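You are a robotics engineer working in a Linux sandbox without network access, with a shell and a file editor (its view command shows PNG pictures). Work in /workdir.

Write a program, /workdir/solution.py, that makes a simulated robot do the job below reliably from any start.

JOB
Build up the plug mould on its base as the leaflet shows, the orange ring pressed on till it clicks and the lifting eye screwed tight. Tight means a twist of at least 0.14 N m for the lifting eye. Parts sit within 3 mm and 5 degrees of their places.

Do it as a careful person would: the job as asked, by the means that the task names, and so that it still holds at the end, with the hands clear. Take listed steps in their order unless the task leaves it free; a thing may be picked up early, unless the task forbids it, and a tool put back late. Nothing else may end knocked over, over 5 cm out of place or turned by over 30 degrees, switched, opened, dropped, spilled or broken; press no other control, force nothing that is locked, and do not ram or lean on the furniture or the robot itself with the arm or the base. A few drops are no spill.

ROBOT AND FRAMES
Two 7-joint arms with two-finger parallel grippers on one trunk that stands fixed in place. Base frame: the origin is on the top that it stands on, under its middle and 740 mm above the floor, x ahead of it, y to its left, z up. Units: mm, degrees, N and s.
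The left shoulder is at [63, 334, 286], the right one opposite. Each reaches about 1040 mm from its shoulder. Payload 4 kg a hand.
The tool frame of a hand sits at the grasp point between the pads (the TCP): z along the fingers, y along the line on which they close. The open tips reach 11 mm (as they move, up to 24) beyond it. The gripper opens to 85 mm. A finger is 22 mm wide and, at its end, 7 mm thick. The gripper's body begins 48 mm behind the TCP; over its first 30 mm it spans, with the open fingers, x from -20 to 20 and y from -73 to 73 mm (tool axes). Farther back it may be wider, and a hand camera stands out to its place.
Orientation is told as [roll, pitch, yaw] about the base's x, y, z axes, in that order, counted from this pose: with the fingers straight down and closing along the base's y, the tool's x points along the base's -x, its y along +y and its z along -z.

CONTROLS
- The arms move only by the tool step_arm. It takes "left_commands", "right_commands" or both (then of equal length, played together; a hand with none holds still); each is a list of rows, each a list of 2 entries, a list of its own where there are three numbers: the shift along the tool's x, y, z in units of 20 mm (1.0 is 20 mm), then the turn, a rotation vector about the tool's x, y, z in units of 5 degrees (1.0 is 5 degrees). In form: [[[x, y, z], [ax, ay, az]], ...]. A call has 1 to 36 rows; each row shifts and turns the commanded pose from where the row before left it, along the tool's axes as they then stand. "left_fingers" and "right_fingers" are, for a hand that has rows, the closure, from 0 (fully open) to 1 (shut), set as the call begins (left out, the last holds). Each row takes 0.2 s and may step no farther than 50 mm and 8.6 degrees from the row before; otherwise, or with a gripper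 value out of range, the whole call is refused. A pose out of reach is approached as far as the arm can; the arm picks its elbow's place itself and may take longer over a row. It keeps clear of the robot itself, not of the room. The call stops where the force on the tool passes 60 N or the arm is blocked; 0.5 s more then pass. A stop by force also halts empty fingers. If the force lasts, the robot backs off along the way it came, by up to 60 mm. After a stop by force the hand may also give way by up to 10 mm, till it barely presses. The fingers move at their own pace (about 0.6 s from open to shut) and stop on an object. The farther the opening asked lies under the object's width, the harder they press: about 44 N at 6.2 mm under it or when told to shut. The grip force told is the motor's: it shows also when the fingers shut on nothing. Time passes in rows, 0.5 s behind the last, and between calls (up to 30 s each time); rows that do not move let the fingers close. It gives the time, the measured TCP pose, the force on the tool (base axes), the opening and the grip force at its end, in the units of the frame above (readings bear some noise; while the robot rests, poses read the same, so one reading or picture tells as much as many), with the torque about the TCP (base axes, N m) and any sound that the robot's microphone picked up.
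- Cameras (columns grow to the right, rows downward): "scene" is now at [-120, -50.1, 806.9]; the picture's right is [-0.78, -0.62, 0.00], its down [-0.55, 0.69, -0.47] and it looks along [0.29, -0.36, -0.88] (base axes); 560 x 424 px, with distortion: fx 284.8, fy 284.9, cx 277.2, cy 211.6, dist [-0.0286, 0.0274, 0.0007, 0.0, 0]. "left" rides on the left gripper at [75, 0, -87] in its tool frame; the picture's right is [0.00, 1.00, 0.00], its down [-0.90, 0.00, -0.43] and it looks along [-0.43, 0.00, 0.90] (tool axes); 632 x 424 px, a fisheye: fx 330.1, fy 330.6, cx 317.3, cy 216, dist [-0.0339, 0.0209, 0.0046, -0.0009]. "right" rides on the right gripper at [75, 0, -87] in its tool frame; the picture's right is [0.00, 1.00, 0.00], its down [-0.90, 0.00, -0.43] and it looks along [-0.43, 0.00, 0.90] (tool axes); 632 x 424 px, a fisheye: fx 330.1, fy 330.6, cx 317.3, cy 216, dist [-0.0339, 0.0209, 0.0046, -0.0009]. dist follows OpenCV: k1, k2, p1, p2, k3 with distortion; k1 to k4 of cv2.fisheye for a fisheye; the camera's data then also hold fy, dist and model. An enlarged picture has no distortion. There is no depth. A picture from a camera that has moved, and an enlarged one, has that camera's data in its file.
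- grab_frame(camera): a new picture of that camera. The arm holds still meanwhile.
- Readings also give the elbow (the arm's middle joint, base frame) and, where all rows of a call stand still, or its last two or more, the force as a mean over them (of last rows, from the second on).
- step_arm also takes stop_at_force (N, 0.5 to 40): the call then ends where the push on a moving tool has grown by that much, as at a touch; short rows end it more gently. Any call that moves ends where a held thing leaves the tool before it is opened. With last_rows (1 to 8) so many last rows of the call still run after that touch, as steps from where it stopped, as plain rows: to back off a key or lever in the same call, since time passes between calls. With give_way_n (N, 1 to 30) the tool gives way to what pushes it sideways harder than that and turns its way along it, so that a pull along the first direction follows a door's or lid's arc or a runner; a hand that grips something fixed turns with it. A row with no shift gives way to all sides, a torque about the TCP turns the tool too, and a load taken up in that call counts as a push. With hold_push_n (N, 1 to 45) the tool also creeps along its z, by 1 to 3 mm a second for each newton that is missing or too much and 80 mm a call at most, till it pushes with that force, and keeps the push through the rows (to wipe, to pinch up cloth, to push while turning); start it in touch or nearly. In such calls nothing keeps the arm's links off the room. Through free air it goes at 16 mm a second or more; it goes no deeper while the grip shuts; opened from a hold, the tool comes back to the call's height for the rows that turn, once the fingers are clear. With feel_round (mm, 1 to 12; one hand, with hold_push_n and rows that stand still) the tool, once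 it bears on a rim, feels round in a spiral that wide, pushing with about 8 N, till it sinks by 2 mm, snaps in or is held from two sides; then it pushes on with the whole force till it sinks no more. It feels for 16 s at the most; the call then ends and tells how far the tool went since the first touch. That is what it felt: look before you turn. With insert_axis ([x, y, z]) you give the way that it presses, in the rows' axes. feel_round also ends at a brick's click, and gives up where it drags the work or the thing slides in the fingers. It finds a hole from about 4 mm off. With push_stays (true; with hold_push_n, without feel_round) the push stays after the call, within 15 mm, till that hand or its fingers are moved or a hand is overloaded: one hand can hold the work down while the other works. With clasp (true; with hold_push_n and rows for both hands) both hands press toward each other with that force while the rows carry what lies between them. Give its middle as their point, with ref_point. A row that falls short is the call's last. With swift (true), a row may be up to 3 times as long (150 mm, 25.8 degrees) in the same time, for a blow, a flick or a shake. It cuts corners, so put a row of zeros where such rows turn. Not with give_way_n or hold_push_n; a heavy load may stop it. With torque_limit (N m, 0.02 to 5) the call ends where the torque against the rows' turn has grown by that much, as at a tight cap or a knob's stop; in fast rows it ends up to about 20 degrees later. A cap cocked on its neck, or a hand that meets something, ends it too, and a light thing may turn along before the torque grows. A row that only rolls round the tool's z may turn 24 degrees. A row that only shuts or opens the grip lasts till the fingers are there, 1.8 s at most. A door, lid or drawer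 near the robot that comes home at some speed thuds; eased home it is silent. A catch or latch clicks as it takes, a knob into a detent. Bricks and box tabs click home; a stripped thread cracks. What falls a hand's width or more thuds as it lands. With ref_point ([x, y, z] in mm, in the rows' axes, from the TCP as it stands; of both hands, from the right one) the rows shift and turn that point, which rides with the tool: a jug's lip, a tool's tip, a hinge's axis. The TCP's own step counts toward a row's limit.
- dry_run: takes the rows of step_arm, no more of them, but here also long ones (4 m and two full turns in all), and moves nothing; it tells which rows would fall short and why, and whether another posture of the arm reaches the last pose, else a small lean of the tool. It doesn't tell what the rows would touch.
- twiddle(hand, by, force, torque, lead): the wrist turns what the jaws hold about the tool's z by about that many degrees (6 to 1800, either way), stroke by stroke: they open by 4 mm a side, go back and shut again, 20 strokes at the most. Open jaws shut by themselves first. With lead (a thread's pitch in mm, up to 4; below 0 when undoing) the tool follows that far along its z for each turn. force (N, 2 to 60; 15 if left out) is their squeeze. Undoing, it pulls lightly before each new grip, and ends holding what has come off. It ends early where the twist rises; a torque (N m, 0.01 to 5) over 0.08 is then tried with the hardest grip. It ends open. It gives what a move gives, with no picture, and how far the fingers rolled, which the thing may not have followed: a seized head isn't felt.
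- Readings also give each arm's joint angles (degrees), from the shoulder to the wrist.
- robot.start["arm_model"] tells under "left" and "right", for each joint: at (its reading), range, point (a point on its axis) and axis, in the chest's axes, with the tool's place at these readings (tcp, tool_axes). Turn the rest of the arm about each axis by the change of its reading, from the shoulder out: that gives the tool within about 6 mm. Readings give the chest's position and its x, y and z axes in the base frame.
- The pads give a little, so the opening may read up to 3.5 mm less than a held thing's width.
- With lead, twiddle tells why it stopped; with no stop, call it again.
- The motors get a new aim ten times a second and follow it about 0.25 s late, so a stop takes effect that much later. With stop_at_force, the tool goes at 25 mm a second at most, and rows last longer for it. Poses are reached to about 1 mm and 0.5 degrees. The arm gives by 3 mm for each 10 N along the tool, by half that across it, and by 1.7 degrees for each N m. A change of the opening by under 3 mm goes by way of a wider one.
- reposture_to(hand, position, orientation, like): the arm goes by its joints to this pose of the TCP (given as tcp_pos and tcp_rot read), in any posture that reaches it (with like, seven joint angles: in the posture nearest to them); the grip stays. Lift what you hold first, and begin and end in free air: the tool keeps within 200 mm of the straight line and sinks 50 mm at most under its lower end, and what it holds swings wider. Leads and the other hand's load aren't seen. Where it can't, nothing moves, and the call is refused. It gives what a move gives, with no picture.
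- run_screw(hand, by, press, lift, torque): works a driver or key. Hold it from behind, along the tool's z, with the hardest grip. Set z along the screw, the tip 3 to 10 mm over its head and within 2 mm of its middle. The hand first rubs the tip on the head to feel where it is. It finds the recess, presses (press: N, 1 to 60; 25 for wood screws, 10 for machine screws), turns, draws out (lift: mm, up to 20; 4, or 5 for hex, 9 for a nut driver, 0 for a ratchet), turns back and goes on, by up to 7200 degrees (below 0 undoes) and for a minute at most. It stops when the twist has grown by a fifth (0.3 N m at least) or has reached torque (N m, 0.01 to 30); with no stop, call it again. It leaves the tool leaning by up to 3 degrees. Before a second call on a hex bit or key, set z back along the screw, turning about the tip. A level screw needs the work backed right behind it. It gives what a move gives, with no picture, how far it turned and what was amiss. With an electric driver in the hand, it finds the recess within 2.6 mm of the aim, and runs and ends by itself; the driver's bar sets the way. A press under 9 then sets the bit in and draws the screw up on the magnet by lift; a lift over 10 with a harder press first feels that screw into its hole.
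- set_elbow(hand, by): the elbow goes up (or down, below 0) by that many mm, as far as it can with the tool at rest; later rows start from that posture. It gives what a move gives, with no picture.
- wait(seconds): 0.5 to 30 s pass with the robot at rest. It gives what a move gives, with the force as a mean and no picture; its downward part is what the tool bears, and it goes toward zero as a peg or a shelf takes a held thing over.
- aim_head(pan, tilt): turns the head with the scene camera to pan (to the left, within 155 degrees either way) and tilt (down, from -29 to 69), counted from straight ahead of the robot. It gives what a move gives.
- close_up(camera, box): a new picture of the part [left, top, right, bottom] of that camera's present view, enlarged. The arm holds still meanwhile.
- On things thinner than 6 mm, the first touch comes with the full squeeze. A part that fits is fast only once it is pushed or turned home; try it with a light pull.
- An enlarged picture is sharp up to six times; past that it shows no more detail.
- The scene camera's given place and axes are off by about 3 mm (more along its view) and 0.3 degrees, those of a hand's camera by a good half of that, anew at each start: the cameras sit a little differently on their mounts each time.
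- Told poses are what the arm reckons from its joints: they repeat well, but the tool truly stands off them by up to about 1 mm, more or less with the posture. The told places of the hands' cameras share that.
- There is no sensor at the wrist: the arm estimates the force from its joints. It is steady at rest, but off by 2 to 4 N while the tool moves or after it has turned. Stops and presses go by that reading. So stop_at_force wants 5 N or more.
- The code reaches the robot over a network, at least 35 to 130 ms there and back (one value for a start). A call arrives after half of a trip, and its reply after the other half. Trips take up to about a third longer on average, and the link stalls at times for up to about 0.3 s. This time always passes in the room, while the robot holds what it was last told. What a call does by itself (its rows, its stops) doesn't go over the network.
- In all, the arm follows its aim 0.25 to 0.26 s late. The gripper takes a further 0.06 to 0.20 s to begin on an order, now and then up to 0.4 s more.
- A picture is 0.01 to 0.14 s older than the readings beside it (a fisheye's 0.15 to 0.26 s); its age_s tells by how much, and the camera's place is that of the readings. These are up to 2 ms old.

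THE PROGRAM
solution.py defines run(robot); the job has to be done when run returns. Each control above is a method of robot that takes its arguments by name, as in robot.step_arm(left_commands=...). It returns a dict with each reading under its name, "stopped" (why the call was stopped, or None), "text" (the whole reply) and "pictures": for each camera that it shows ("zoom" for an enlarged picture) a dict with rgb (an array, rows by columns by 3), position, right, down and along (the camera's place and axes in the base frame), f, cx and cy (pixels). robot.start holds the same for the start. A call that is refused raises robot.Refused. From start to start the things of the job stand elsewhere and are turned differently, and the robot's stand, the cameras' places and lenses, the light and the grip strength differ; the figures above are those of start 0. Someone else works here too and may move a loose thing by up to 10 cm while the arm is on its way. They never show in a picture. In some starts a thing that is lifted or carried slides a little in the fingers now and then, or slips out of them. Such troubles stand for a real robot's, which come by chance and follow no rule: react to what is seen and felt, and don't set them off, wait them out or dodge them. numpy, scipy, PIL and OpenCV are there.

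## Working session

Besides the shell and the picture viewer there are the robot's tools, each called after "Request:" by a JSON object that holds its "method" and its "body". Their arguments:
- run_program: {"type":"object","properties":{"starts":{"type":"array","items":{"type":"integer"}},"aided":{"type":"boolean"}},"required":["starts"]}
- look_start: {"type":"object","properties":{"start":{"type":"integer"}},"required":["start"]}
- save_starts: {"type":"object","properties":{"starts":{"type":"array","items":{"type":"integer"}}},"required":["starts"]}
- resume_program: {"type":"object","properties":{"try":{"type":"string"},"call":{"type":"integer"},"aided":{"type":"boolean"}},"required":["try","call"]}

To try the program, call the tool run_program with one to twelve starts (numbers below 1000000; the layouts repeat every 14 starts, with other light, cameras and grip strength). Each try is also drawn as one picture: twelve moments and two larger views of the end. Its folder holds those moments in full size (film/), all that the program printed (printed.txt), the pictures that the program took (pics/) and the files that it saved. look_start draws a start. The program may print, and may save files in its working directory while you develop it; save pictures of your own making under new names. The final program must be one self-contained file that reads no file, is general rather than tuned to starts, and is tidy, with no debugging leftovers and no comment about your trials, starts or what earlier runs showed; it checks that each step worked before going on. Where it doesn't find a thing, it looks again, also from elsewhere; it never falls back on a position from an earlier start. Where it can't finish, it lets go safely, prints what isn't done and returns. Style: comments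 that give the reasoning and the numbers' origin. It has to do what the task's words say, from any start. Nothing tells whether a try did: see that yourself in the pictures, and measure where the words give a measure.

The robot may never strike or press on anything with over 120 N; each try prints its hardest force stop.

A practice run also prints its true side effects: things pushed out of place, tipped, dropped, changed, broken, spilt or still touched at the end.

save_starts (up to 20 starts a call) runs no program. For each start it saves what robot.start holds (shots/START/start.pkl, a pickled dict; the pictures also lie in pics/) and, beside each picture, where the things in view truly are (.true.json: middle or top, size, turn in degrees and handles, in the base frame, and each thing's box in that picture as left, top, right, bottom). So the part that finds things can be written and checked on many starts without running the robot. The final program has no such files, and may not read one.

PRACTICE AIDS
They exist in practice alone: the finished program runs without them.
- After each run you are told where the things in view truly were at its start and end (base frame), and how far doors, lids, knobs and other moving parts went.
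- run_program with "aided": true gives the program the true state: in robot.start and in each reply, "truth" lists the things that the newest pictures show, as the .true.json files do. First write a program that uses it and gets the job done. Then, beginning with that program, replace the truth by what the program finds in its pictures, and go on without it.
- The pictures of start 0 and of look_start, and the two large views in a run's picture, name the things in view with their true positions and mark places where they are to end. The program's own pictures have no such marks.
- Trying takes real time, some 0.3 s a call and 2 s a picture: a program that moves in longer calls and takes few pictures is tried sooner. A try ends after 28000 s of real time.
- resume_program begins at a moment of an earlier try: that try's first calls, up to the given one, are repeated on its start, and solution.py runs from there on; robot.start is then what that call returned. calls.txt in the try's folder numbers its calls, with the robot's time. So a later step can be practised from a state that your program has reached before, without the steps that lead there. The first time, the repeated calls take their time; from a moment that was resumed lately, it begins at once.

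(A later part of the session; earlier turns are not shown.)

```bash
cd /workdir && cat src/25_parts.py src/30_view.py
```

```text
# ---------------------------------------------------------------- the kit
# Sizes were measured in pictures taken from several sides. Each part's frame lies in the
# middle of its underside, x along its length and y toward the back of the mould. The
# outlines of the plates are half a mm under their true size, for their edges are broken.


def base_shape():
    shape = Shape().block(179, 83, 0, 16, y=-0.3, weight=0.7)
    for s in BOTH:
        for x, y, top in ((66, -16, 61.2), (66, 16, 26), (38, 13, 49.3)):
            shape.rod(s * x, y, 16, top, 3.95, 1.5)
        shape.box((s * 84, -12, 0), (s * 118, 12, 25)).post(s * 102, 0, 25, 30, 6)  # a clamp
    return shape


SOCKETS = ((-60, -30), (0, -30), (60, -30))  # the holder's wide holes


def holder_shape():
    shape = Shape(3.0).block(169.6, 103.6, 0, 18)
    for x, y in SOCKETS:
        shape.hole(x, y, 18, 7.4, 0)
    return shape.post(-60, 30, 18, 28, 3.5).post(0, 30, 18, 28, 3.5)  # the springs' pegs


def ejector_shape():
    shape = Shape().block(99.6, 51.6, 0, 12)
    for s in BOTH:
        shape.hole(s * 38, 13, 12, 4.3, 1, 0).rod(s * 22, 0, 12, 63, 2.45, 1.1)
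    return shape


def spring_shape():
    """Where the coils start is not known, so only the outline round them all is modelled."""
    shape = Shape(1.0).hoop(flat(0, 0, 20.1), 5.9, 2.6).hoop(flat(0, 0, 1.9), 5.9, 2.6)
    shape.post(0, 0, 1.9, 20.1, 7).post(0, 0, 0.4, 21.6, 6)
    return shape.tube([(0, 0, z) for z in np.arange(3.0, 20)], (0, 0, 1), 7.1, 0.7)


def spacer_shape():
    shape = Shape(1.5).block(23.5, 57.5, 0, 34)
    for s in BOTH:
        shape.hole(0, s * 16, 34, 4.25, 1).hole(0, s * 16, 0, 4.25, 1, up=-1)
    return shape


def core_shape():
    shape = Shape().block(155.5, 57.5, 0, 18)
    for s in BOTH:
        shape.hole(s * 66, 14, 18, 6.2, 1, 5).hole(s * 66, -16, 18, 4.23, 1, 0)
        shape.hole(s * 22, 0, 18, 12.3, 1, 8).circle(s * 22, 0, 8, 4, 0.5, (s * 22, 0, 18, 13.3))
        shape.hole(s * 66, -16, 0, 4.23, 1, up=-1).hole(s * 22, 0, 0, 3.6, 1, up=-1)
    return shape


def insert_shape():
    shape = Shape(1.0).rod(0, 0, 0, 10, 11.95, 1, 1).rod(0, 0, 10, 22, 7.95, 1)
    return shape.hole(0, 0, 22, 3, 0.4).hole(0, 0, 0, 3, 0.4, up=-1)


def pillar_shape():
    return Shape(1.0).rod(0, 0, 0, 34, 6, 1.5, 1.5)


def cavity_shape():
    shape = Shape().block(155.5, 57.5, 0, 22).hole(0, 0, 22, 6.28, 0.9).hole(46, 0, 22, 4.17, 0.9)
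    for s in BOTH:
        shape.hole(s * 66, 14, 22, 6.38, 1, 0).hole(s * 66, 14, 0, 6.38, 1, up=-1)
        shape.hole(s * 22, 0, 0, 9, 1, up=-1)
    return shape.hole(0, 0, 0, 6.28, 0.9, up=-1)


def bush_shape():
    shape = Shape(1.0).rod(0, 0, 22, 34, 11, 1.2).rod(0, 0, 0, 22, 6, 0, 1.5)
    return shape.hole(0, 0, 34, 2.1, 0)


def ring_shape():
    shape = Shape(1.5).rod(0, 0, 0, 11, 20.95, 0.8, 0.8)
    return shape.hole(0, 0, 11, 11.4, 1.2, 1).hole(0, 0, 0, 11.4, 1.2, up=-1)


def eye_shape():
    shape = Shape(1.0).rod(0, 0, 0, 11, 4, 0, 1).rod(0, 0, 11, 18.5, 9.5, 2)
    return shape.hoop(pose((0, 0, 33.5), turn((90, 0, 0))), 12.5, 8)


SIDE, OVER = (0, 90, 0), (0, 180, 0)


class Kind:
    """What is known of one kind of thing.

    period: the turn about its z axis after which it looks the same (0 if it is round).
    grips: the yaw of the closing line from the y axis, the width there, and the heights
        that the fingertips may reach down to, best first.
    entry: how far above its place a part first touches what guides it.
    rough: how far the shape may be off the true edges.
    falls: the turns from upright in which it can come to rest.
    waists: yaw, width, bottom and top of the stretches where it is widest.
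    stands: whether it is safe on the bench; if not, it waits in the holder.
    reversible: whether it is the same upside down.
    """

    def __init__(self, shape, period, hue=None, grips=(), entry=0.0, falls=(), waists=(), rough=0.1,
                 stands=True, reversible=False, threaded=False):
        self.shape, self.period, self.hue, self.grips, self.entry = shape, period, hue, grips, entry
        self.falls, self.waists, self.rough = falls, waists, rough
        self.stands, self.reversible, self.threaded = stands, reversible, threaded
        self.size = np.ptp(shape.corners(np.eye(4)), axis=0)
        self.height = shape.corners(np.eye(4))[:, 2].max()
        self.middle = np.array([0, 0, self.height / 2])

    def alike(self, A, B):
        """Whether two turns about the upright leave it looking the same."""
        return not self.period or abs(wrap(yaw_of(A) - yaw_of(B), self.period)) < 1

    def rested(self, fall):
        """Its pose after a turn, on the bench and with its middle over the origin."""
        T = pose(rot=turn(fall)) @ pose(-self.middle)
        return raised(T, -self.shape.corners(T)[:, 2].min())

    def turned(self, T, axes):
        """A pose with other axes, but with the middle where T has it."""
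        return pose(apply(T, self.middle), axes) @ pose(-self.middle)

    def squared(self, T):
        """The nearest pose that is upright or upside down."""
        return self.turned(T, turn(np.degrees(np.cross(T[:3, 2], (0, 0, np.sign(T[2, 2]))))) @ T[:3, :3])

    def plainest(self, T):
        """Of the poses that look like T, the one that is most nearly upright and has its y axis level."""
        axes = T[:3, :3] @ turn(OVER) if self.reversible and T[2, 2] < 0 else T[:3, :3]
        if not self.period and abs(T[2, 2]) < 0.999:
            level = unit(np.cross((0, 0, 1), axes[:, 2]))
            axes = np.column_stack([np.cross(level, axes[:, 2]), level, axes[:, 2]])
        return self.turned(T, axes)


KINDS = {
    "base": Kind(base_shape(), 360),
    "holder": Kind(holder_shape(), 360),
    "ejector plate": Kind(ejector_shape(), 360, "red", [(0, 52, (2, 3.5))], 33.5,
                          [(115, 0, 0), (-115, 0, 0)], [(0, 52, 0, 12), (90, 49, 22, 62)]),
    "return spring": Kind(spring_shape(), 0, "green", [(0, 15, (5, 8, 11))], 21.5,
                          [SIDE], [(0, 15, 1, 21)], rough=1.0, reversible=True),
    "spacer block": Kind(spacer_shape(), 180, None, [(0, 58, (10, 15, 20)), (90, 24, (10, 15, 20))], 45,
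                         [SIDE, (90, 0, 0)], [(0, 58, 0, 34), (90, 24, 0, 34)], reversible=True),
    "core plate": Kind(core_shape(), 360, None, [(0, 58, (2.5, 5))], 29, [SIDE, OVER], [(0, 58, 0, 18)]),
    "core insert": Kind(insert_shape(), 0, "yellow", [(0, 16, (12.5, 14))], 21,
                        [(0, 108, 0), OVER], [(0, 24, 1, 9)]),
    "guide pillar": Kind(pillar_shape(), 0, None, [(0, 12, (16.5, 19, 22))], 13,
                         [SIDE], [(0, 12, 2, 32)], stands=False, reversible=True),
    "cavity plate": Kind(cavity_shape(), 360, "blue", [(0, 58, (3, 6))], 22, [SIDE, OVER], [(0, 58, 0, 22)]),
    "sprue bush": Kind(bush_shape(), 0, None, [(0, 22, (23.5, 25))], 22,
                       [(0, 76, 0), OVER], [(0, 22, 22, 33)], stands=False),
    "locating ring": Kind(ring_shape(), 0, "yellow", [(0, 42, (2, 3.5))], 12,
                          [SIDE], [(0, 42, 1, 10)], reversible=True),
    "lifting eye": Kind(eye_shape(), 180, None, [(0, 8, (24, 28)), (90, 33, (24, 28))], 11,
                        [(101, 0, 0)], [(90, 33, 31.5, 35.5)], rough=0.15, stands=False, threaded=True),
}

# The leaflet's order, with each part's place in the frame of the base.
LEAFLET = [("ejector plate", (0, 0, 16)),
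           ("return spring", (-38, 13, 28)), ("return spring", (38, 13, 28)),
           ("spacer block", (-66, 0, 16)), ("spacer block", (66, 0, 16)),
           ("core plate", (0, 0, 50)),
           ("core insert", (-22, 0, 58)), ("core insert", (22, 0, 58)),
           ("guide pillar", (-66, 14, 55)), ("guide pillar", (66, 14, 55)),
           ("cavity plate", (0, 0, 68)), ("sprue bush", (0, 0, 68)),
           ("locating ring", (0, 0, 90)), ("lifting eye", (46, 0, 79))]

# Where the small parts stand in the holder, in its frame.
RACK = [("return spring", (-60, 30, 18)), ("return spring", (0, 30, 18)),
        ("lifting eye", (60, 30, 7)), ("guide pillar", (-60, -30, 4)),
        ("guide pillar", (0, -30, 4)), ("sprue bush", (60, -30, 4))]


FRONT = -220  # the bench's front edge, in the frame of the base


def surroundings():
    """Room that the arms keep out of, in the frame of the base: the leaflets that lean at
    the back of the bench, the wall, and the neighbours' things beyond the yellow tapes."""
    shape = Shape()
    for z in range(0, 270, 30):
        shape.box((-1500, 274 + 0.43 * z, 0), (1500, 1500, z + 30))
    shape.box((-1500, 470, 0), (1500, 1500, 2000))
    return shape.box((-900, FRONT, 0), (-385, 272, 140)).box((400, FRONT, 0), (900, 272, 45))

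# ---------------------------------------------------------------- pictures

class View:
    """A picture with its camera. told is where the camera should be, and mount the shift
    and the turn by which it truly stands off that."""

    def __init__(self, picture, told, mount=(0,) * 6):
        self.rgb = np.ascontiguousarray(picture["rgb"]).astype(np.float32)
        self.camera = told @ pose(mount[:3], turn(mount[3:]))
        self.focal = np.array([picture["f"], picture.get("fy", picture["f"])], float)
        self.centre = np.array([picture["cx"], picture["cy"]], float)
        self.fisheye = picture["dist"] if picture.get("model") == "fisheye" else None
        self.size = np.array(self.rgb.shape[1::-1])
        self.hiders = []
        self.blank = np.zeros(self.rgb.shape[:2], np.float32)  # 1 where edges do not count
        self._slopes = {}

    def pixels(self, local):
        """Pixel places of points given in the camera's own frame."""
        xy = local[..., :2] / np.maximum(local[..., 2:], 1e-3)
        if self.fisheye is not None:
            k = self.fisheye
            radius = np.maximum(norm(xy), 1e-9)[..., None]
            angle = np.arctan(radius)
            s = angle ** 2
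            xy = xy * angle * (1 + s * (k[0] + s * (k[1] + s * (k[2] + s * k[3])))) / radius
        return xy * self.focal + self.centre

    def project(self, points):
        return self.pixels(apply(inverse(self.camera), points))

    def contains(self, uv, border=3):
        return ((uv > border) & (uv < self.size - 1 - border)).all(-1)

    def rays(self, uv):
        """The directions in which pixels look; a fisheye's only roughly."""
        xy = (np.asarray(uv, float) - self.centre) / self.focal
        if self.fisheye is not None:
            xy = unit(xy) * np.tan(np.minimum(norm(xy) * (1 + 0.02 * norm(xy) ** 2), 1.0))[:, None]
        return unit(np.column_stack([xy, np.ones(len(xy))])) @ self.camera[:3, :3].T

    def scale(self, point):
        """Pixels per mm at a point."""
        local = apply(inverse(self.camera), point)
        return self.focal[0] / max(local[2] if self.fisheye is None else norm(local), 1.0)

    def hidden(self, points, hiders=(), margin=0.4):
        eye = self.camera[:3, 3]
        hidden = np.zeros(len(points), bool)
        for shape, T in [*self.hiders, *hiders]:
            back = inverse(T)
            hidden |= shape.hides(apply(back, points), apply(back, eye), margin)
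        return hidden

    def edges(self, shape, T, hiders=()):
        """The visible edge points of a shape at T: their numbers in its outline, their
        places in its own frame, their pixels, their normals and their weights."""
        to_camera = inverse(self.camera) @ T
        eye = inverse(to_camera)[:3, 3]
        points, tangents, weights = shape.outline(eye)
        uv = self.pixels(apply(to_camera, points))
        along = self.pixels(apply(to_camera, points + 0.01 * tangents)) - uv
        length = norm(along) / (0.01 * self.scale(T[:3, 3]))
        keep = np.flatnonzero(shape.shows(points, eye) & self.contains(uv) & (weights > 0.05)
                              & ~self.hidden(apply(T, points), hiders, -0.12) & (length > 0.15)
                              & (sample(self.blank, uv) < 0.5))
        normals = unit(along[keep])[:, ::-1] * (1, -1)
        return keep, points[keep], uv[keep], normals, weights[keep] * np.minimum(2 * length[keep], 1)

    def slopes(self, blur):
        blur = max(0.8, round(blur * 2) / 2)
        if blur not in self._slopes:
            self._slopes[blur] = edge_field(self.rgb, blur)
        return self._slopes[blur]

    def crossings(self, uv, normals, reach, blur=1.0, keep=5):
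        """The clearest edges across each normal within reach pixels: offsets and clarity."""
        offsets = np.arange(-np.ceil(reach) - 4, np.ceil(reach) + 4.1, 0.5, dtype=np.float32)
        across = uv[:, None] + offsets[:, None] * normals[:, None]
        along = normals[:, None, ::-1] * (1, -1)
        profile = np.log(sum(sample(self.rgb, across + s * along) for s in (-1.5, 0, 1.5)) / 3 + DARK)
        profile = cv2.GaussianBlur(profile, (int(12 * blur) | 1, 1), 2 * blur)
        slope = np.sqrt((np.gradient(profile, 0.5, axis=1) ** 2).mean(2)) * blur
        before, mid, after = slope[:, 6:-8], slope[:, 7:-7], slope[:, 8:-6]
        peak = np.where((mid > before) & (mid >= after), mid, 0)
        place = offsets[7:-7] + 0.25 * (before - after) / np.minimum(before - 2 * mid + after, -1e-9)
        best = np.argsort(-peak, axis=1)[:, :keep]
        peak, place = np.take_along_axis(peak, best, 1), np.take_along_axis(place, best, 1)
        level = self.slopes(1.0)[1]
        return np.where(peak > 0, place, 0), peak ** 2 / (peak ** 2 + 2 * level ** 2)

    def hued(self, hue):
        """Which pixels are of a hue, by the logarithms of red and of blue over green."""
        image = np.log(cv2.GaussianBlur(self.rgb, (0, 0), 0.8) + DARK)
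        tint = image[..., 0] - image[..., 1] + 1j * (image[..., 2] - image[..., 1])
        return (np.abs(tint) > 0.42) & (np.abs(wrap(np.angle(tint, deg=True) - HUES[hue])) < 33)

    def silhouette(self, hue, gap):
        """The same view with only the patches of a hue in it, closed over gaps (in pixels)."""
        disc = cv2.getStructuringElement(cv2.MORPH_ELLIPSE, (int(gap) | 1,) * 2)
        patches = cv2.morphologyEx(np.uint8(self.hued(hue) & (self.blank < 0.5)), cv2.MORPH_CLOSE, disc)
        for outline in cv2.findContours(patches, cv2.RETR_EXTERNAL, cv2.CHAIN_APPROX_SIMPLE)[0]:
            cv2.fillConvexPoly(patches, cv2.convexHull(outline), 1)
        view = copy.copy(self)
        view.rgb, view._slopes = np.float32([(120, 120, 120), (20, 120, 40)])[patches], {}
        return view

    def without(self, things):
        """The same view with known things taken out: all their edges, and the whole of their
        small pieces, which shine and mirror."""
        view = copy.copy(self)
        view.hiders, blank = [*self.hiders, *things], np.zeros(self.rgb.shape[:2], np.uint8)
        for shape, T in things:
            scale = self.scale(T[:3, 3])
            _, _, uv, normals, _ = self.edges(shape, T)
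            along = 0.9 * shape.spacing * scale * normals[:, ::-1] * (1, -1)
            cv2.polylines(blank, np.int32(np.stack([uv - along, uv + along], 1)), False, 1, int(2 * scale) + 1)
            for hull in shape.hulls:
                if np.ptp(hull[:, :2], axis=0).max() < 36:
                    blank |= self.covered(apply(T, hull))
        view.blank = np.float32(blank)
        return view

    def covered(self, corners):
        """Which pixels lie within the outline of some points."""
        inside = np.zeros(self.rgb.shape[:2], np.uint8)
        uv = np.clip(self.project(corners), -1e4, 1e4)
        return cv2.fillConvexPoly(inside, cv2.convexHull(np.round(uv).astype(np.int32)), 1) > 0

    def hue_share(self, shape, T, hue):
        """The share of this hue within a thing's outline."""
        inside = self.covered(shape.corners(T))
        return (self.hued(hue) & inside).sum() / max(inside.sum(), 1)


HUES = {"red": 0, "yellow": -68, "green": -152, "blue": 140}  # directions of their tints
DARK = 25.0    # added before the logarithm, so that grain in the shadows is no edge
FAINT = 0.008  # the slope of log brightness that marks on the bench reach


def edge_field(rgb, blur, usable=np.s_[::4, ::4]):
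    """Per pixel, how clear an edge is (0 to 1) times the cosine and sine of twice its
    direction; and the slope that grain alone reaches. Contrast counts relative to
    brightness, so the light matters little."""
    image = np.log(cv2.GaussianBlur(rgb, (0, 0), blur) + DARK)
    dx, dy = (cv2.Sobel(image, cv2.CV_32F, i, 1 - i) * blur / 8 for i in (1, 0))
    cos, sin = (dx * dx - dy * dy).mean(2), (2 * dx * dy).mean(2)
    power = np.hypot(cos, sin)
    level = max(FAINT, 3 * float(np.sqrt(np.percentile(power[usable], 40))))
    gain = 1 / (np.sqrt(power + 1e-12) * np.sqrt(power + 4 * level ** 2))
    return np.dstack([cos * gain, sin * gain]), level


def sample(image, uv):
    """Values of an image at pixel places of any shape."""
    flat_uv = np.asarray(uv, np.float32).reshape(-1, 2)
    width = 1024  # cv2.remap takes no more than 32767 rows or columns
    padded = np.vstack([flat_uv, np.zeros((-len(flat_uv) % width or width * (not len(flat_uv)), 2),
                                          np.float32)]).reshape(-1, width, 2)
    values = cv2.remap(image, padded, None, cv2.INTER_LINEAR, borderMode=cv2.BORDER_REPLICATE)
    values = values.reshape(-1, *image.shape[2:])[:len(flat_uv)]
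    return values.reshape(*np.shape(uv)[:-1], *image.shape[2:])
```

```bash
cd /workdir && cat src/35_fit.py src/40_hand.py src/50_kin.py
```

```text
# ---------------------------------------------------------------- fitting shapes to pictures

def doubled(normals):
    """An edge's direction at twice its angle, so that its two senses count alike."""
    return np.stack([normals[:, 0] ** 2 - normals[:, 1] ** 2, 2 * normals[:, 0] * normals[:, 1]], 1)


def moved(T, step, frame):
    """T after a shift and a turn (six numbers) along and about the axes of frame."""
    return frame @ pose(step[:3], turn(step[3:])) @ inverse(frame) @ T


def agreement(view, shape, T, hiders=()):
    """How clearly the picture shows the shape's edges at T (0 to 1), and how many."""
    _, _, uv, normals, weights = view.edges(shape, T, hiders)
    if weights.sum() < 8:
        return 0.0, 0.0
    slopes = sample(view.slopes(0.25 * view.scale(T[:3, 3]))[0], uv)
    return (slopes * doubled(normals)).sum(1) @ weights / weights.sum(), weights.sum()


def sweep(view, shape, T, frame, reach, step, hiders, keep):
    """The best places of a shape on a grid. reach and step hold six numbers, as in moved."""
    axes = [np.arange(-np.floor(r / s), np.floor(r / s) + 1) * s for r, s in zip(reach, step)]
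    shifts = np.array(list(itertools.product(*axes[:3]))) @ frame[:3, :3].T
    slopes = view.slopes(0.5 * step[0] * view.scale(T[:3, 3]))[0]
    found = []
    for angles in itertools.product(*axes[3:]):
        turned = moved(T, (0, 0, 0, *angles), frame)
        _, points, _, normals, weights = view.edges(shape, turned, hiders)
        if weights.sum() < 8:
            continue
        some = slice(None, None, len(points) // 160 + 1)
        uv = view.project(apply(turned, points[some]) + shifts[:, None])
        scores = ((sample(slopes, uv) * doubled(normals[some])).sum(2) * view.contains(uv, 0)
                  @ weights[some] / weights[some].sum())
        found += [(scores[i], shifted(turned, shifts[i])) for i in np.argsort(-scores)[:12]]
    corners = shape.outline(np.array([1.0, 2.0, 500.0]))[0][::17]
    best = []
    for _, place in sorted(found, key=lambda f: -f[0]):
        if all(norm(apply(place, corners) - apply(other, corners)).mean() > 1.6 * step[0]
               for other in best):
            best.append(place)
            if len(best) == keep:
                break
    return best


def settle(sights, start, spread, widths):
    """Least squares on edges. sights(values) lists (view, shape, pose, hiders) for a
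    vector of unknowns, which is expected at zero give or take spread. Each edge point is
    drawn to the picture's edges near it, within a width (mm) that shrinks step by step."""
    values, stiffness = np.array(start, float), 1 / np.array(spread, float) ** 2
    for width in widths:
        nudged = [sights(values + 0.01 * row) for row in np.eye(len(values))]
        slopes, offsets, clarity, weights, blur = [], [], [], [], []
        for n, (view, shape, T, hiders) in enumerate(sights(values)):
            _, points, uv, normals, weight = view.edges(shape, T, hiders)
            if len(points) < 8:
                continue
            scale = view.scale(T[:3, 3])
            reach = max(width, 0.8 / scale)
            offset, clear = view.crossings(uv, normals, 2.5 * reach * scale, max(1, 0.12 * scale))
            slopes.append(np.stack([((view.project(apply(other[n][2], points)) - uv) * normals).sum(1)
                                    for other in nudged], 1) / (0.01 * scale))
            offsets.append(offset / scale)
            clarity.append(clear)
            weights.append(weight)
            blur.append(np.full(len(points), reach))
        if not slopes:
            break
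        slopes, offsets, clarity, weights, blur = map(
            np.concatenate, (slopes, offsets, clarity, weights, blur))
        # Neighbouring points err alike: together they count as 60 readings good to 0.2 mm.
        weights = weights * min(1, 60 / weights.sum()) / np.maximum(0.2, blur / 2) ** 2
        step = np.zeros(len(values))
        for _ in range(10):
            miss = offsets - (slopes @ step)[:, None]
            pull = clarity * np.exp(-0.5 * (miss / blur[:, None]) ** 2)
            pull *= (weights / (pull.sum(1) + 0.15))[:, None]
            step += np.linalg.solve(
                slopes.T @ (slopes * pull.sum(1)[:, None]) + np.diag(stiffness),
                slopes.T @ (pull * miss).sum(1) - stiffness * (values + step))
        values += step
    return values


def fit(view, shape, T, spread, frame=None, hiders=(), widths=(0.8, 0.5, 0.3, 0.2), expected=None):
    """The pose near T that fits the picture best, and its agreement. spread tells how far
    it may plausibly lie from the expected pose, along and about the axes of frame."""
    expected = T if expected is None else expected
    frame = pose(T[:3, 3]) if frame is None else frame
    gap = inverse(frame) @ T @ inverse(expected) @ frame
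    values = settle(lambda v: [(view, shape, moved(expected, v, frame), hiders)],
                    np.append(gap[:3, 3], turn_of(gap)), spread, widths)
    T = moved(expected, values, frame)
    return T, agreement(view, shape, T, hiders)[0]


def seek(view, shape, T, reach, step, spread, frame=None, hiders=(), keep=3, merit=lambda T: 0):
    """Sweeps for a shape round T and fits the best places. merit adds to a place's score
    what else speaks for it."""
    frame = pose(T[:3, 3]) if frame is None else frame
    widths = (0.8 * step[0], 0.5, 0.3, 0.2)
    fits = [fit(view, shape, place, spread, frame, hiders, widths, T)
            for place in [T, *sweep(view, shape, T, frame, reach, step, hiders, keep)]]
    return max(fits, key=lambda f: f[1] + merit(f[0]))


def scan(view, shape, rest, period, keep=5):
    """Likely poses anywhere in a picture for a shape that lies on the bench in the pose
    rest, turned by any angle up to period. The picture is flattened onto the level of the
    shape's outer edges and correlated with these."""
    above = apply(inverse(rest), (0.0, 1.0, 1e4))
    points, tangents, weights = shape.outline(above)
    seen = shape.shows(points, above) & (weights > 0.5) & (np.abs(tangents @ rest[2, :3]) < 0.5)
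    points, tangents = apply(rest, points[seen]), tangents[seen] @ rest[:3, :3].T
    outer = np.sort(points[norm(points[:, :2]) > 0.85 * norm(points[:, :2]).max(), 2])
    level = outer[len(outer) * 2 // 3]
    near = np.abs(points[:, 2] - level) < 13
    spots = points[near, 0] + 1j * points[near, 1]
    across = (unit(tangents[near, :2]) @ (1j, -1)) ** 2
    size = np.abs(spots).max()
    pitch = float(np.clip(size / 22, 1.0, 3.0))

    camera = view.camera
    height = camera[2, 3] - level
    rays = view.rays(np.array(list(itertools.product((0, 0.5, 1), repeat=2))) * view.size)
    ground = camera[:2, 3] + rays[:, :2] * (height / np.maximum(-rays[:, 2], 0.55))[:, None]
    low = ground.min(0) - size
    cells = [cv2.getOptimalDFTSize(int(n)) for n in (ground.max(0) + size - low) / pitch]
    grid = np.stack(np.broadcast_arrays(low[0] + pitch * np.arange(cells[0])[:, None],
                                        low[1] + pitch * np.arange(cells[1]), level), -1)
    uv = view.project(grid)
    soft = cv2.GaussianBlur(view.rgb, (0, 0), max(0.4, 0.4 * pitch * view.focal[0] / height))
    usable = cv2.erode(view.contains(uv).astype(np.uint8), np.ones((5, 5), np.uint8))
    slopes = edge_field(sample(soft, uv), 0.8, usable > 0)[0]
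    # Rows run along x here, which mirrors the directions.
    slopes *= (usable * (1 - sample(view.blank, uv)))[..., None]
    field = fft2(cv2.GaussianBlur(slopes, (0, 0), 0.6) @ np.complex64([-1, 1j]))

    best, angles = np.full(cells, -1.0, np.float32), np.zeros(cells, np.float32)
    count = int(np.ceil(np.radians(period) * size / (2 * pitch))) or 1
    for angle in np.arange(count) * np.radians(period) / count:
        at = spots * np.exp(1j * angle) / pitch
        template = np.zeros(cells, np.complex64)
        np.add.at(template, (np.round(at.real).astype(int), np.round(at.imag).astype(int)),
                  across * np.exp(2j * angle) / len(at))
        score = ifft2(field * fft2(template).conj()).real
        angles[score > best] = np.degrees(angle)
        best = np.maximum(best, score)
    peaks = np.argwhere(best >= cv2.dilate(best, np.ones((9, 9), np.uint8)))
    peaks = peaks[np.argsort(-best[tuple(peaks.T)])[:keep]]
    return [flat(*grid[i, j, :2], 0, angles[i, j]) @ rest for i, j in peaks if best[i, j] > 0.12]


# ---------------------------------------------------------------- the gripper

OPEN = 85.2  # the opening at closure 0

# The hand camera in the tool frame, as the task gives it.
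CAMERA = pose((75, 0, -87), turn((0, -25.5, 0)) @ turn((0, 0, 90)))


def tip(gap):
    """How far the fingertips reach beyond the TCP: they swing on links 57 mm long."""
    return np.sqrt(57 ** 2 - (gap / 2 - 6) ** 2) - 32.8


def finger_shape(gap):
    """The two pads and their backs."""
    shape, end, side = Shape(), tip(gap), gap / 2
    for s in BOTH:
        shape.box((-11, s * side, end - 37.5), (11, s * (side + 7), end))
        shape.box((-7.5, s * (side + 7), end - 46), (7.5, s * (side + 13.5), end - 6.5))
    return shape


def body_shape(gap):
    """The rest of the hand, as one hand's camera shows the other: knuckles, palm, motor
    housing, a box on its back and the camera module."""
    shape, end, side = Shape(), tip(gap), gap / 2
    for s in BOTH:
        shape.box((-14, s * side, -48), (14, s * (side + 32), end - 39))
        shape.box((-20, s * side, -50), (20, s * (side + 18), end - 47))
    shape.box((-20, -74, -95), (20, 74, -48)).box((-33, -38, -105), (33, 38, -72))
    shape.box((-42, -42, -200), (42, 42, -103)).box((-54, -15, -121), (-30, 15, -84))
    return shape.box((33, -45, -168), (79, 45, -138))


def skin(shape, spacing):
    """Points all over the faces of a shape's boxes."""
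    points = []
    for low, high in shape.boxes:
        grid = np.array(list(itertools.product(*(
            np.linspace(a, b, int(np.ceil((b - a) / spacing)) + 1) for a, b in zip(low, high)))))
        points.append(grid[((grid == low) | (grid == high)).any(1)])
    return np.vstack(points)


def envelope(shape, T, margin=0):
    """Points all over the box that holds a shape."""
    corners = shape.corners(np.eye(4))
    return apply(T, skin(Shape().box(corners.min(0) - margin, corners.max(0) + margin), 9))


@functools.lru_cache(maxsize=None)
def hand_points(gap):
    """Points on the fingers and on the body, too close for a pin to pass between them."""
    body = body_shape(gap).box((63, -13, -116), (98, 13, -84))  # with the camera itself
    return skin(finger_shape(gap), 6), skin(body, 14)


def jaw_marks():
    """Edges of the open pads and of the palm that the hand's camera sees. Their places are
    the mean over 29 cameras; how they are shifted tells how one camera sits on its mount."""
    shape = Shape(0.7)
    for s in BOTH:
        shape.line((11, s * 49.12, 5.5), (11, s * 49.12, 0.5))
        shape.line((11, s * 44.12, 5), (11, s * 44.12, -24), 0.5)
        shape.line((-11, s * 42.81, 4), (-11, s * 42.77, -23))
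        shape.line((10.2, s * 44.5, 8.79), (10.2, s * 48.5, 8.79), 2)
        shape.line((-5, s * 42.6, 10.83), (5, s * 42.6, 10.83))
        shape.line((11, s * 45, -26.28), (11, s * 49, -26.28), 0.5)
        shape.line((10, s * 10, -48.24), (10, s * 15, -48.24), 2)
        shape.line((10, s * 1.5, -49.97), (10, s * 8, -48.23))
    return shape


# ---------------------------------------------------------------- free room

class Ground:
    """The height of all that stands on the bench, on a 1 mm grid. It is kept three times,
    widened by what the fingers, the hand's body and the axis of an arm need at their sides."""

    CORNER, CELLS = np.array([-400, -1100]), np.array([1500, 1800])

    def __init__(self, solids):
        height = np.zeros(self.CELLS, np.float32)
        pieces = [apply(T, hull) for shape, T in solids for hull in shape.hulls]
        for piece in sorted(pieces, key=lambda p: p[:, 2].max()):
            outline = cv2.convexHull(np.round(piece[:, :2] - self.CORNER).astype(np.int32)[:, ::-1].copy())
            cv2.fillConvexPoly(height, outline, float(piece[:, 2].max()))
        self.fingers = cv2.dilate(height, cv2.getStructuringElement(cv2.MORPH_ELLIPSE, (5, 5)))
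        self.body = cv2.dilate(height, cv2.getStructuringElement(cv2.MORPH_ELLIPSE, (15, 15)))
        self.limbs = cv2.dilate(height, np.ones((101, 101), np.uint8))

    def above(self, layer, tools, points):
        """For each pose, how high the lowest of the points that ride with it is over a layer."""
        placed = (np.float32(tools[:, :3, :3]) @ np.float32(points).T) + np.float32(tools[:, :3, 3:])
        return self.over(layer, placed.transpose(0, 2, 1)).min(1)

    def over(self, layer, points):
        i, j = (np.clip(points[..., k] + (0.5 - self.CORNER[k]), 0, self.CELLS[k] - 1).astype(np.int32)
                for k in (0, 1))
        return points[..., 2] - layer[i, j]

    def room(self, tools, gap):
        """How far each tool pose could sink before the fingers, and before the body, touch."""
        fingers, body = hand_points(round(gap))
        return self.above(self.fingers, tools, fingers), self.above(self.body, tools, body)

# ---------------------------------------------------------------- the arms' reach

def about(axis, angles):
    """Rotation matrices about y (axis 1) or z (axis 2) for an array of angles."""
    vectors = np.zeros((np.size(angles), 3))
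    vectors[:, axis] = np.ravel(angles)
    return Rotation.from_rotvec(vectors, degrees=True).as_matrix()


def three_angles(R):
    """a, b, c with R = Rz(a) Ry(b) Rz(c)."""
    return np.degrees([np.arctan2(R[:, 1, 2], R[:, 0, 2]), np.arccos(np.clip(R[:, 2, 2], -1, 1)),
                       np.arctan2(R[:, 2, 1], -R[:, 2, 0])])


def other_branch(angles, where):
    return np.where(where, [wrap(angles[0] + 180), -angles[1], wrap(angles[2] + 180)], angles)


class Linkage:
    """An arm as a ball shoulder, a hinge elbow and a ball wrist. That leaves out side
    offsets of some 20 mm, which the margins of the plans cover."""

    def __init__(self, model, chest):
        points = apply(chest, model["point"])
        self.shoulder = np.append(points[0, :2], points[1, 2])
        self.upper, self.fore = norm(points[3] - points[1]), norm(points[5] - points[3])
        self.hand = norm(apply(chest, model["tcp"]) - points[5])
        self.sign = -np.sign(model["axis"][0][2])  # the arms are mirror images

    def solve(self, tools, swivel):
        """Joint angles, elbows and wrists for tool poses; swivel turns the elbow out of
        the upright plane through shoulder and wrist. Also the shoulder-wrist distance."""
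        wrist = tools[:, :3, 3] - self.hand * tools[:, :3, 2]
        span = norm(wrist - self.shoulder)
        out = unit(wrist - self.shoulder)
        up = unit((0, 0, 1) - out * out[:, 2:])
        angle = np.radians(np.broadcast_to(swivel, len(tools)))[:, None]
        bulge = np.cos(angle) * up + np.sin(angle) * np.cross(out, up)
        run = (self.upper ** 2 - self.fore ** 2 + span ** 2) / (2 * span)
        rise = np.sqrt(np.maximum(self.upper ** 2 - run ** 2, 1))
        elbow = self.shoulder + run[:, None] * out + rise[:, None] * bulge
        upper, fore = unit(elbow - self.shoulder), unit(wrist - elbow)
        hinge = unit(np.cross(upper, fore))
        frame = np.stack([np.cross(hinge, upper), hinge, upper], 2)
        bend = np.degrees(np.arccos(np.clip((upper * fore).sum(1), -1, 1)))
        first = three_angles(frame)
        first = other_branch(first, np.abs(first[2]) > 90)
        last = three_angles((frame @ about(1, bend)).transpose(0, 2, 1)
                            @ tools[:, :3, :3] @ about(2, 180))
        s = self.sign
        joints = np.stack([-s * first[0], first[1], s * first[2], bend,
                           s * last[0], last[1], s * last[2]], 1)
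        return joints, elbow, wrist, span

    def forward(self, joints):
        """Tool poses, elbows and wrists for rows of joint angles."""
        q, s = np.atleast_2d(joints).T, self.sign
        upper = about(2, -s * q[0]) @ about(1, q[1]) @ about(2, s * q[2])
        fore = upper @ about(1, q[3])
        tools = np.tile(np.eye(4), (q.shape[1], 1, 1))
        tools[:, :3, :3] = fore @ about(2, s * q[4]) @ about(1, q[5]) @ about(2, s * q[6] - 180)
        elbow = self.shoulder + self.upper * upper[:, :, 2]
        wrist = elbow + self.fore * fore[:, :, 2]
        tools[:, :3, 3] = wrist + self.hand * tools[:, :3, 2]
        return tools, elbow, wrist


def squeeze(margin, wanted):
    """The cost of a margin: 0 from the wanted size on, 1 at nothing, endless below."""
    return np.where(margin < 0, np.inf, np.maximum(1 - margin / wanted, 0) ** 2)
```

```bash
cd /workdir && cat src/55_arm.py src/60_plan.py
```

```text
# ---------------------------------------------------------------- moving an arm

DOWN = np.diag([-1.0, 1.0, -1.0])  # the tool's axes at roll, pitch and yaw 0
STILL = [[0, 0, 0], [0, 0, 0]]
ALOFT = 215  # moves by the joints may sink 50 mm, and nothing on the bench is over 140 high

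# Balls that cover the hand and the wrist, in the tool frame: centre and radius.
HAND_BALLS = np.array([(0, -30, -10, 25), (0, 30, -10, 25), (0, -45, -65, 35), (0, 45, -65, 35),
                       (0, 0, -125, 50), (80, 0, -100, 25), (56, -25, -153, 30), (56, 25, -153, 30),
                       (0, 0, -185, 45), (0, 0, -245, 45)], float)


class Trouble(Exception):
    """A step did not work out."""


class Arm:
    """One arm with its camera. Both arms share one dict of the newest readings."""

    def __init__(self, robot, hand, readings):
        self.robot, self.hand, self.readings = robot, hand, readings
        chest = pose(readings["chest position"], np.transpose(readings["chest axes"]))
        self.linkage = Linkage(readings["arm_model"][hand], chest)
        self.ranges = np.array(readings["arm_model"][hand]["range"], float)
        self.lens = readings["pictures"][hand]
        self.mount = np.zeros(6)
        self.other = None
        self.sounds = ""
        self.rest = self.joints  # where it waits while the other arm works

    def read(self, name):
        return np.array(self.readings[f"{self.hand}_{name}"], float)

    @property
    def tool(self):
        axes = Rotation.from_euler("xyz", self.read("tcp_rot"), degrees=True).as_matrix()
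        return pose(self.read("tcp_pos"), axes @ DOWN)

    @property
    def joints(self):
        return self.read("joint angles")

    @property
    def gap(self):
        return float(self.read("finger_gap"))

    def call(self, control, **arguments):
        try:
            reply = getattr(self.robot, control)(**arguments)
        except self.robot.Refused as refusal:
            raise Trouble(f"{control} was refused: {refusal}") from None
        if "t" in reply:
            self.readings.update(reply)
        self.sounds += f" {reply.get('heard', '')}"
        log_call(self, control, arguments, reply)  # DEBUG
        return reply

    # ---- what it can reach

    def posture_cost(self, tools, joints, elbow, wrist, ground, load=()):
        """How tight postures are; endless where they are out of reach or would touch."""
        shoulder, far = self.linkage.shoulder, self.other.linkage.shoulder
        # The elbow's two stops leave 235 to 735 mm between shoulder and wrist.
        span = norm(wrist - shoulder)
        cost = squeeze(span - 246, 50) + squeeze(733 - span, 29)
        slack = np.minimum(joints - self.ranges[:, 0], self.ranges[:, 1] - joints)
        cost += squeeze(slack[:, [0, 1, 2, 4, 6]] - 12, 25).sum(1) + squeeze(slack[:, 5] - 4, 12)
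        cost += squeeze(np.abs(joints[:, 5]) - 12, 20)  # a straight wrist would have to spin

        held = np.vstack([HAND_BALLS, *load])
        hand = (tools[:, :3, :3] @ held[:, :3].T + tools[:, :3, 3:]).transpose(0, 2, 1)
        limb = np.stack([wrist + share * (elbow - wrist) for share in (0, 0.33, 0.67, 1)], 1)
        balls, radii = np.hstack([hand, limb]), np.append(held[:, 3], [48] * 4)
        tool, (its_elbow,), (its_wrist,) = self.other.linkage.forward(self.other.rest)
        trunk = [(np.array([0.0, 0, 0]), np.array([0.0, 0, 70]), 52),
                 (np.array([-55.0, 0, 100]), np.array([-55.0, 0, 900]), 25)]
        posts = [(top - (0, 0, 95), top, 55) for top in (shoulder, far)]
        limbs = [(far, its_elbow, 52), (its_elbow, its_wrist, 48), (its_wrist, tool[0, :3, 3], 80)]
        gaps = [(segment_distance(balls, a, b) - radii - r).min(1) for a, b, r in trunk + posts + limbs]
        gaps.append((segment_distance(hand, shoulder, elbow[:, None]) - held[:, 3] - 50).min(1))
        cost += squeeze(np.min(gaps, 0) - 18, 35)
        clear = ground.over(ground.limbs, np.hstack([hand[:, 8:10], limb])).min(1)
        return cost + squeeze(clear - 55, 30)

    def strain(self, tools, ground, load=()):
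        """Cost and joint angles of tool poses, for each of some places of the elbow."""
        swivels = np.repeat((0, -15, 15, -30, 30), len(tools))
        tools = np.tile(tools, (5, 1, 1))
        joints, elbow, wrist, _ = self.linkage.solve(tools, swivels)
        cost = self.posture_cost(tools, joints, elbow, wrist, ground, load) + np.abs(swivels) / 40
        return cost.reshape(5, -1), joints.reshape(5, -1, 7)

    def aloft(self, tool, most=ALOFT):
        """A pose high over this one; nearer to the shoulder, if the arm is stretched."""
        tool = raised(tool, np.clip(ALOFT - tool[2, 3], 0, most))
        out = apply(tool, (0, 0, -self.linkage.hand)) - self.linkage.shoulder
        spare = np.sqrt(max(720 ** 2 - out[2] ** 2, 1)) - norm(out[:2])
        return shifted(tool, min(spare, 0) * unit(out * (1, 1, 0)))

    # ---- moving

    def rows(self, poses, stride, turning):
        """Rows of step_arm from where the tool is through the poses."""
        rows, last = [], self.tool
        for goal in poses:
            distance, angle = apart(last, goal)
            count, start = int(max(distance / stride, angle / turning)) + 1, last
            for share in np.arange(1, count + 1) / count:
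                here, last = last, between(start, goal, share)
                step = inverse(here) @ last
                rows.append([(step[:3, 3] / 20).tolist(), (turn_of(step) / 5).tolist()])
        return rows

    def play(self, rows, gap=None, **options):
        """Plays rows; tells why they were stopped, if they were."""
        if gap is not None:
            options[f"{self.hand}_fingers"] = float(np.clip(1 - gap / OPEN, 0, 1))
        for first in range(0, len(rows), 36):
            reply = self.call("step_arm", **{f"{self.hand}_commands": rows[first:first + 36]}, **options)
            if "left the tool" in (reply["stopped"] or ""):
                raise Trouble("the part has slipped out of the fingers")
            if reply["stopped"]:
                return reply["stopped"]
        return None

    def move(self, *poses, stride=30, turning=7, gap=None):
        """Through free air. A last still row lets the arm settle."""
        stopped = self.play(self.rows(poses, stride, turning) + [STILL], gap)
        # Rows add to the commanded pose, which a push may have left off the measured one.
        if not stopped and apart(self.tool, poses[-1])[0] > 5:  # it may just be late
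            note("late", self.tool[:3, 3] - poses[-1][:3, 3], self.read("contact_force"))  # DEBUG
            stopped = self.play([STILL] * 3)
            note("late", self.tool[:3, 3] - poses[-1][:3, 3], self.read("contact_force"))  # DEBUG
        if not stopped and 1.5 < apart(self.tool, poses[-1])[0] < 25:
            stopped = self.play(self.rows(poses[-1:], stride, turning) + [STILL])
        distance, angle = apart(self.tool, poses[-1])
        if stopped or distance > 5 or angle > 3:
            raise Trouble(f"the {self.hand} arm did not get there: {stopped or 'out of reach'}")

    def feel(self, *poses, force, stride=4):
        """Slowly, till a touch; tells whether there was one."""
        return self.play(self.rows(poses, stride, 3), stop_at_force=force)

    def grip(self, gap):
        if abs(gap - self.gap) > 1:
            self.play([STILL] * 2, gap)

    def reaches(self, *poses):
        """Whether the robot itself finds this way within reach."""
        rows = self.rows(poses, 1e4, 60)
        return "short" not in self.call("dry_run", **{f"{self.hand}_commands": rows})["text"]

    def swing(self, tool, joints):
        """By the joints, high over the bench, into the posture that was planned."""
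        angles = Rotation.from_matrix(tool[:3, :3] @ DOWN).as_euler("xyz", degrees=True)
        stopped = self.call("reposture_to", hand=self.hand, position=tool[:3, 3].tolist(),
                            orientation=angles.tolist(), like=np.asarray(joints).tolist())["stopped"]
        if stopped:
            raise Trouble(f"the {self.hand} arm was stopped: {stopped}")

    def rise(self):
        if self.tool[2, 3] < ALOFT - 5:
            self.move(self.aloft(self.tool, 40), self.aloft(self.tool), stride=40)

    # ---- looking

    def view(self, picture, tool=None, load=()):
        """The place of the camera comes from the readings: that told with a picture is less exact."""
        tool = self.tool if tool is None else tool
        view = View(picture, tool @ CAMERA, self.mount)
        view.hiders = [(finger_shape(self.gap), tool), (body_shape(self.gap), tool),
                       *((shape, tool @ hold) for shape, hold in load)]
        return view

    def look(self, points=None):
        """A picture, enlarged round the points if there are any."""
        if points is None:
            return self.view(self.call("grab_frame", camera=self.hand)["pictures"][self.hand])
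        whole = self.view(self.lens)
        uv = np.clip(whole.project(points), 0, whole.size)
        # Past six times, an enlarged picture shows no more.
        half = np.clip(np.ptp(uv, axis=0).max() / 2, whole.size[0] / 11, whole.size / 2)
        middle = np.clip((uv.min(0) + uv.max(0)) / 2, half, whole.size - half)
        box = [int(v) for v in (*(middle - half), *(middle + half))]
        return self.view(self.call("close_up", camera=self.hand, box=box)["pictures"]["zoom"])

    def calibrate(self):
        """Finds how the camera sits on its mount, from how it shows the open fingers."""
        marks = jaw_marks()
        picture = self.call("close_up", camera=self.hand, box=[
            int(v) for v in np.tile(self.lens["rgb"].shape[1::-1], 2) * (0.24, 0.45, 0.76, 1)])
        view = View(picture["pictures"]["zoom"], CAMERA)
        # The spreads are those of the same 29 cameras.
        T, score = seek(view, marks, np.eye(4), (3, 3, 6, 0, 0, 0), (1,) * 6,
                        (1, 1, 2.2, 0.2, 0.2, 0.2), CAMERA)
        if score > 0.6:
            error = inverse(T @ CAMERA) @ CAMERA
            self.mount[:] = *error[:3, 3], *turn_of(error)
        note("calibrate", self.hand, self.mount, score)  # DEBUG
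        return score > 0.6

# ---------------------------------------------------------------- planning

TILTS = (0, 8, 16, 23, 30, 37, 44)  # leans of the gripper about its closing line
APPROACH, RELEASE = 12, 8           # how much wider than the part the fingers open
SWEEP = 40                          # the same, to turn back past the eye's 33 mm ring


def senses(kind):
    """The ways round that a grasp can be put on a part and differ."""
    return (0, 180) if kind.period == 360 else (0,)


def grasps(kind):
    """Tool poses in a part's frame, with the width there and a cost. The pads stay flat on
    the part's sides, so the gripper can lean only about its closing line."""
    for (yaw, width, feet), sense in itertools.product(kind.grips, senses(kind)):
        for tilt, (rank, foot) in itertools.product(
                sorted({s * t for t in TILTS for s in BOTH}), enumerate(feet)):
            side, axes = (1 if tilt >= 0 else -1), turn((0, tilt, 0)) @ DOWN
            # The pad's lowest corner is set so that the middle of the contact is on the axis.
            corner = np.array([side * 11 * (1 - abs(tilt) / 55), 0, foot])
            grasp = flat(0, 0, 0, yaw + sense) @ pose(corner - axes @ (-11 * side, 0, tip(width)), axes)
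            # On its round rim the eye could roll out of the pads.
            yield grasp, width, 0.35 * rank + 3 * (kind.threaded and yaw > 0)


def rescues(kind):
    """The same for a part that has fallen over: from all round the closing line, with a
    point of the part's axis more or less deep inside the pads."""
    for (yaw, width, bottom, top), sense, tilt in itertools.product(kind.waists, senses(kind), range(0, 360, 9)):
        axes = turn((0, tilt, 0)) @ DOWN
        for share, (across, depth) in itertools.product(
                (0.15, 0.5, 0.85), ((-7.5, 3), (7.5, 3), (-5.5, 5), (5.5, 5), (0, 4), (-3, 9), (3, 9))):
            point = np.array([0, 0, bottom + share * (top - bottom)])
            grasp = flat(0, 0, 0, yaw + sense) @ pose(point - axes @ (across, 0, tip(width) - depth), axes)
            yield grasp, width, 3 / min(11 - abs(across), depth) + 0.3 * (share != 0.5)


def spins(period):
    """The turns about a part's axis that leave it as it is."""
    return np.array([flat(0, 0, 0, a) for a in range(0, 360, period or 15)])


def hand_cost(ground, tools, width, gap):
    """How awkward tool poses are for the hand, with the fingers anywhere between width and
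    gap. It leans best with the camera on the upper side, where that is out of the way and
    sees more."""
    lean = np.degrees(np.arctan2(tools[:, 2, 0], -tools[:, 2, 2]))
    slope = np.degrees(np.abs(np.arcsin(np.clip(tools[:, 2, 1], -1, 1))))
    cost = (lean / 50) ** 2 * np.where(lean > 0, 1, 2.5) + (slope / 15) ** 2
    fair = (lean > -60) & (lean < 75) & (slope < 40)
    cost[~fair] = np.inf
    if fair.any():
        fingers, body = ground.room(tools[fair], gap)
        cost[fair] += squeeze(fingers - (tip(width) - tip(gap)) - 0.7, 1) + squeeze(body - 4, 12)
    return cost


def column_cost(arm, ground, tools):
    """Cost of going straight down to tool poses, with the best place of the elbow."""
    costs = [arm.strain(tools + pose((0, 0, height)) - np.eye(4), ground)[0] for height in (0, 48)]
    return np.maximum(*costs).min(0)


def hold_costs(arms, options, places, extra, ground, near=None):
    """The cost for each arm, grasp and place of the part, with the fingers opened by extra.
    near is the ground for the hand, where the part itself belongs to it."""
    tools = np.array([places @ grasp for grasp, _, _ in options])
    costs = np.array([[hand_cost(near or ground, row, width, width + extra)
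                       for row, (_, width, _) in zip(tools, options)]] * len(arms))
    for arm, cost in zip(arms, costs):
        free = np.isfinite(cost)
        if free.any():
            cost[free] += column_cost(arm, ground, tools[free])
    return costs


# A part is taken at part.T @ spin @ grasp and goes to place, in the frame of host. Without
# a host, the place is on the bench.
Plan = collections.namedtuple("Plan", "cost part arm width grasp spin host place")


def load_balls(shape, hold):
    """Balls over a held part, in the tool frame: the robot does not know of it."""
    corners = shape.corners(np.eye(4))
    low, high = corners.min(0), corners.max(0)
    radius = norm(high[1:] - low[1:]) / 2
    ends = [(x, 0, (low[2] + high[2]) / 2) for x in (0.7 * low[0], 0.7 * high[0])]
    return [np.append(centre, radius) for centre in apply(hold, ends)]


def carry_path(arm, start, end, shape, hold, ground):
    """Tool poses that carry a part 25 mm over all else, turning it only about the upright
    where it can. It tries both ways round and some bows away from the shoulder."""
    change = end[:3, :3] @ start[:3, :3].T
    swing = np.degrees(np.arctan2(change[1, 0] - change[0, 1], change[0, 0] + change[1, 1]))
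    outward = unit(((start[:3, 3] + end[:3, 3]) / 2 - arm.linkage.shoulder) * (1, 1, 0))
    points = np.vstack([envelope(shape, hold), *(p[::3] for p in hand_points(round(arm.gap)))])
    shares, best = np.linspace(0, 1, 25), (np.inf, None)
    for angle, bow in itertools.product((swing, swing - 360 * np.sign(swing)), (0, 50, 100, 160, -50)):
        unturned = pose(end[:3, 3], turn((0, 0, -angle)) @ end[:3, :3])
        path = np.array([between(start, unturned, share) for share in shares])
        path[:, :3, :3] = about(2, angle * shares) @ path[:, :3, :3]
        path[:, :3, 3] += np.outer(bow * np.sin(np.pi * shares), outward)
        lift = np.maximum(25 - ground.above(ground.limbs, path, points), 0)
        path[:, 2, 3] += [lift[max(i - 2, 0):i + 3].max() for i in range(len(path))]
        cost, joints = arm.strain(path, ground, load_balls(shape, hold))
        cost = np.minimum(cost, 6)  # the robot is asked about the best path in any case
        cost[np.abs(np.diff(joints, axis=1)).max((1, 2)) > 50] = np.inf  # a joint would flip
        cost = (cost.max(1) + cost.mean(1)).min() + abs(bow) / 200 + abs(angle) / 360
        if cost < best[0]:
            best = cost, path
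    return best[1]


def vantages(arms, ground, spot, distance, unlike=()):
    """Poses high over the bench from which a hand's camera looks at spot, best first. They
    see it from other sides than the cameras in unlike did."""
    cameras, costs = [], []
    for slant, bearing, roll in itertools.product((0, 10, 20, 30, 40), range(0, 360, 30), range(0, 360, 30)):
        if slant or not bearing:
            axes = turn((0, 0, bearing)) @ turn((0, slant, 0)) @ turn((0, 0, roll)) @ DOWN
            # The fingers fill the picture's lower part, so the spot goes above its middle.
            camera = pose(spot, axes @ turn((-8, 0, 0)))
            least = ((camera @ inverse(CAMERA))[2, 3] - ALOFT) / axes[2, 2]
            cameras.append(shifted(camera, -max(distance, least) * axes[:, 2]))
            costs.append((slant / 25) ** 2)
    cameras = np.array(cameras)
    tools = cameras @ inverse(CAMERA)
    costs += squeeze(ground.room(tools, OPEN)[1] - 40, 30)
    for arm in arms:  # the shoulders hang over the bench and must not hide the spot
        post = arm.linkage.shoulder - np.array([(0, 0, drop) for drop in (0, 60, 120)])
        costs += squeeze(segment_distance(post[:, None], cameras[:, :3, 3], spot).min(0) - 60, 70)
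    for camera in unlike:
        costs += squeeze(norm(cameras[:, :3, 2] - unit(spot - camera[:3, 3])) - 0.3, 0.3)
    found = []
    for arm in arms:
        cost, joints = arm.strain(tools, ground)
        cost = cost + costs + np.abs(joints - arm.joints).max(2) / 300
        for elbow, n in zip(*np.unravel_index(np.argsort(cost, axis=None)[:4], cost.shape)):
            if np.isfinite(cost[elbow, n]):
                found.append((cost[elbow, n], arm, tools[n], joints[elbow, n]))
    return [entry[1:] for entry in sorted(found, key=lambda entry: entry[0])]
```

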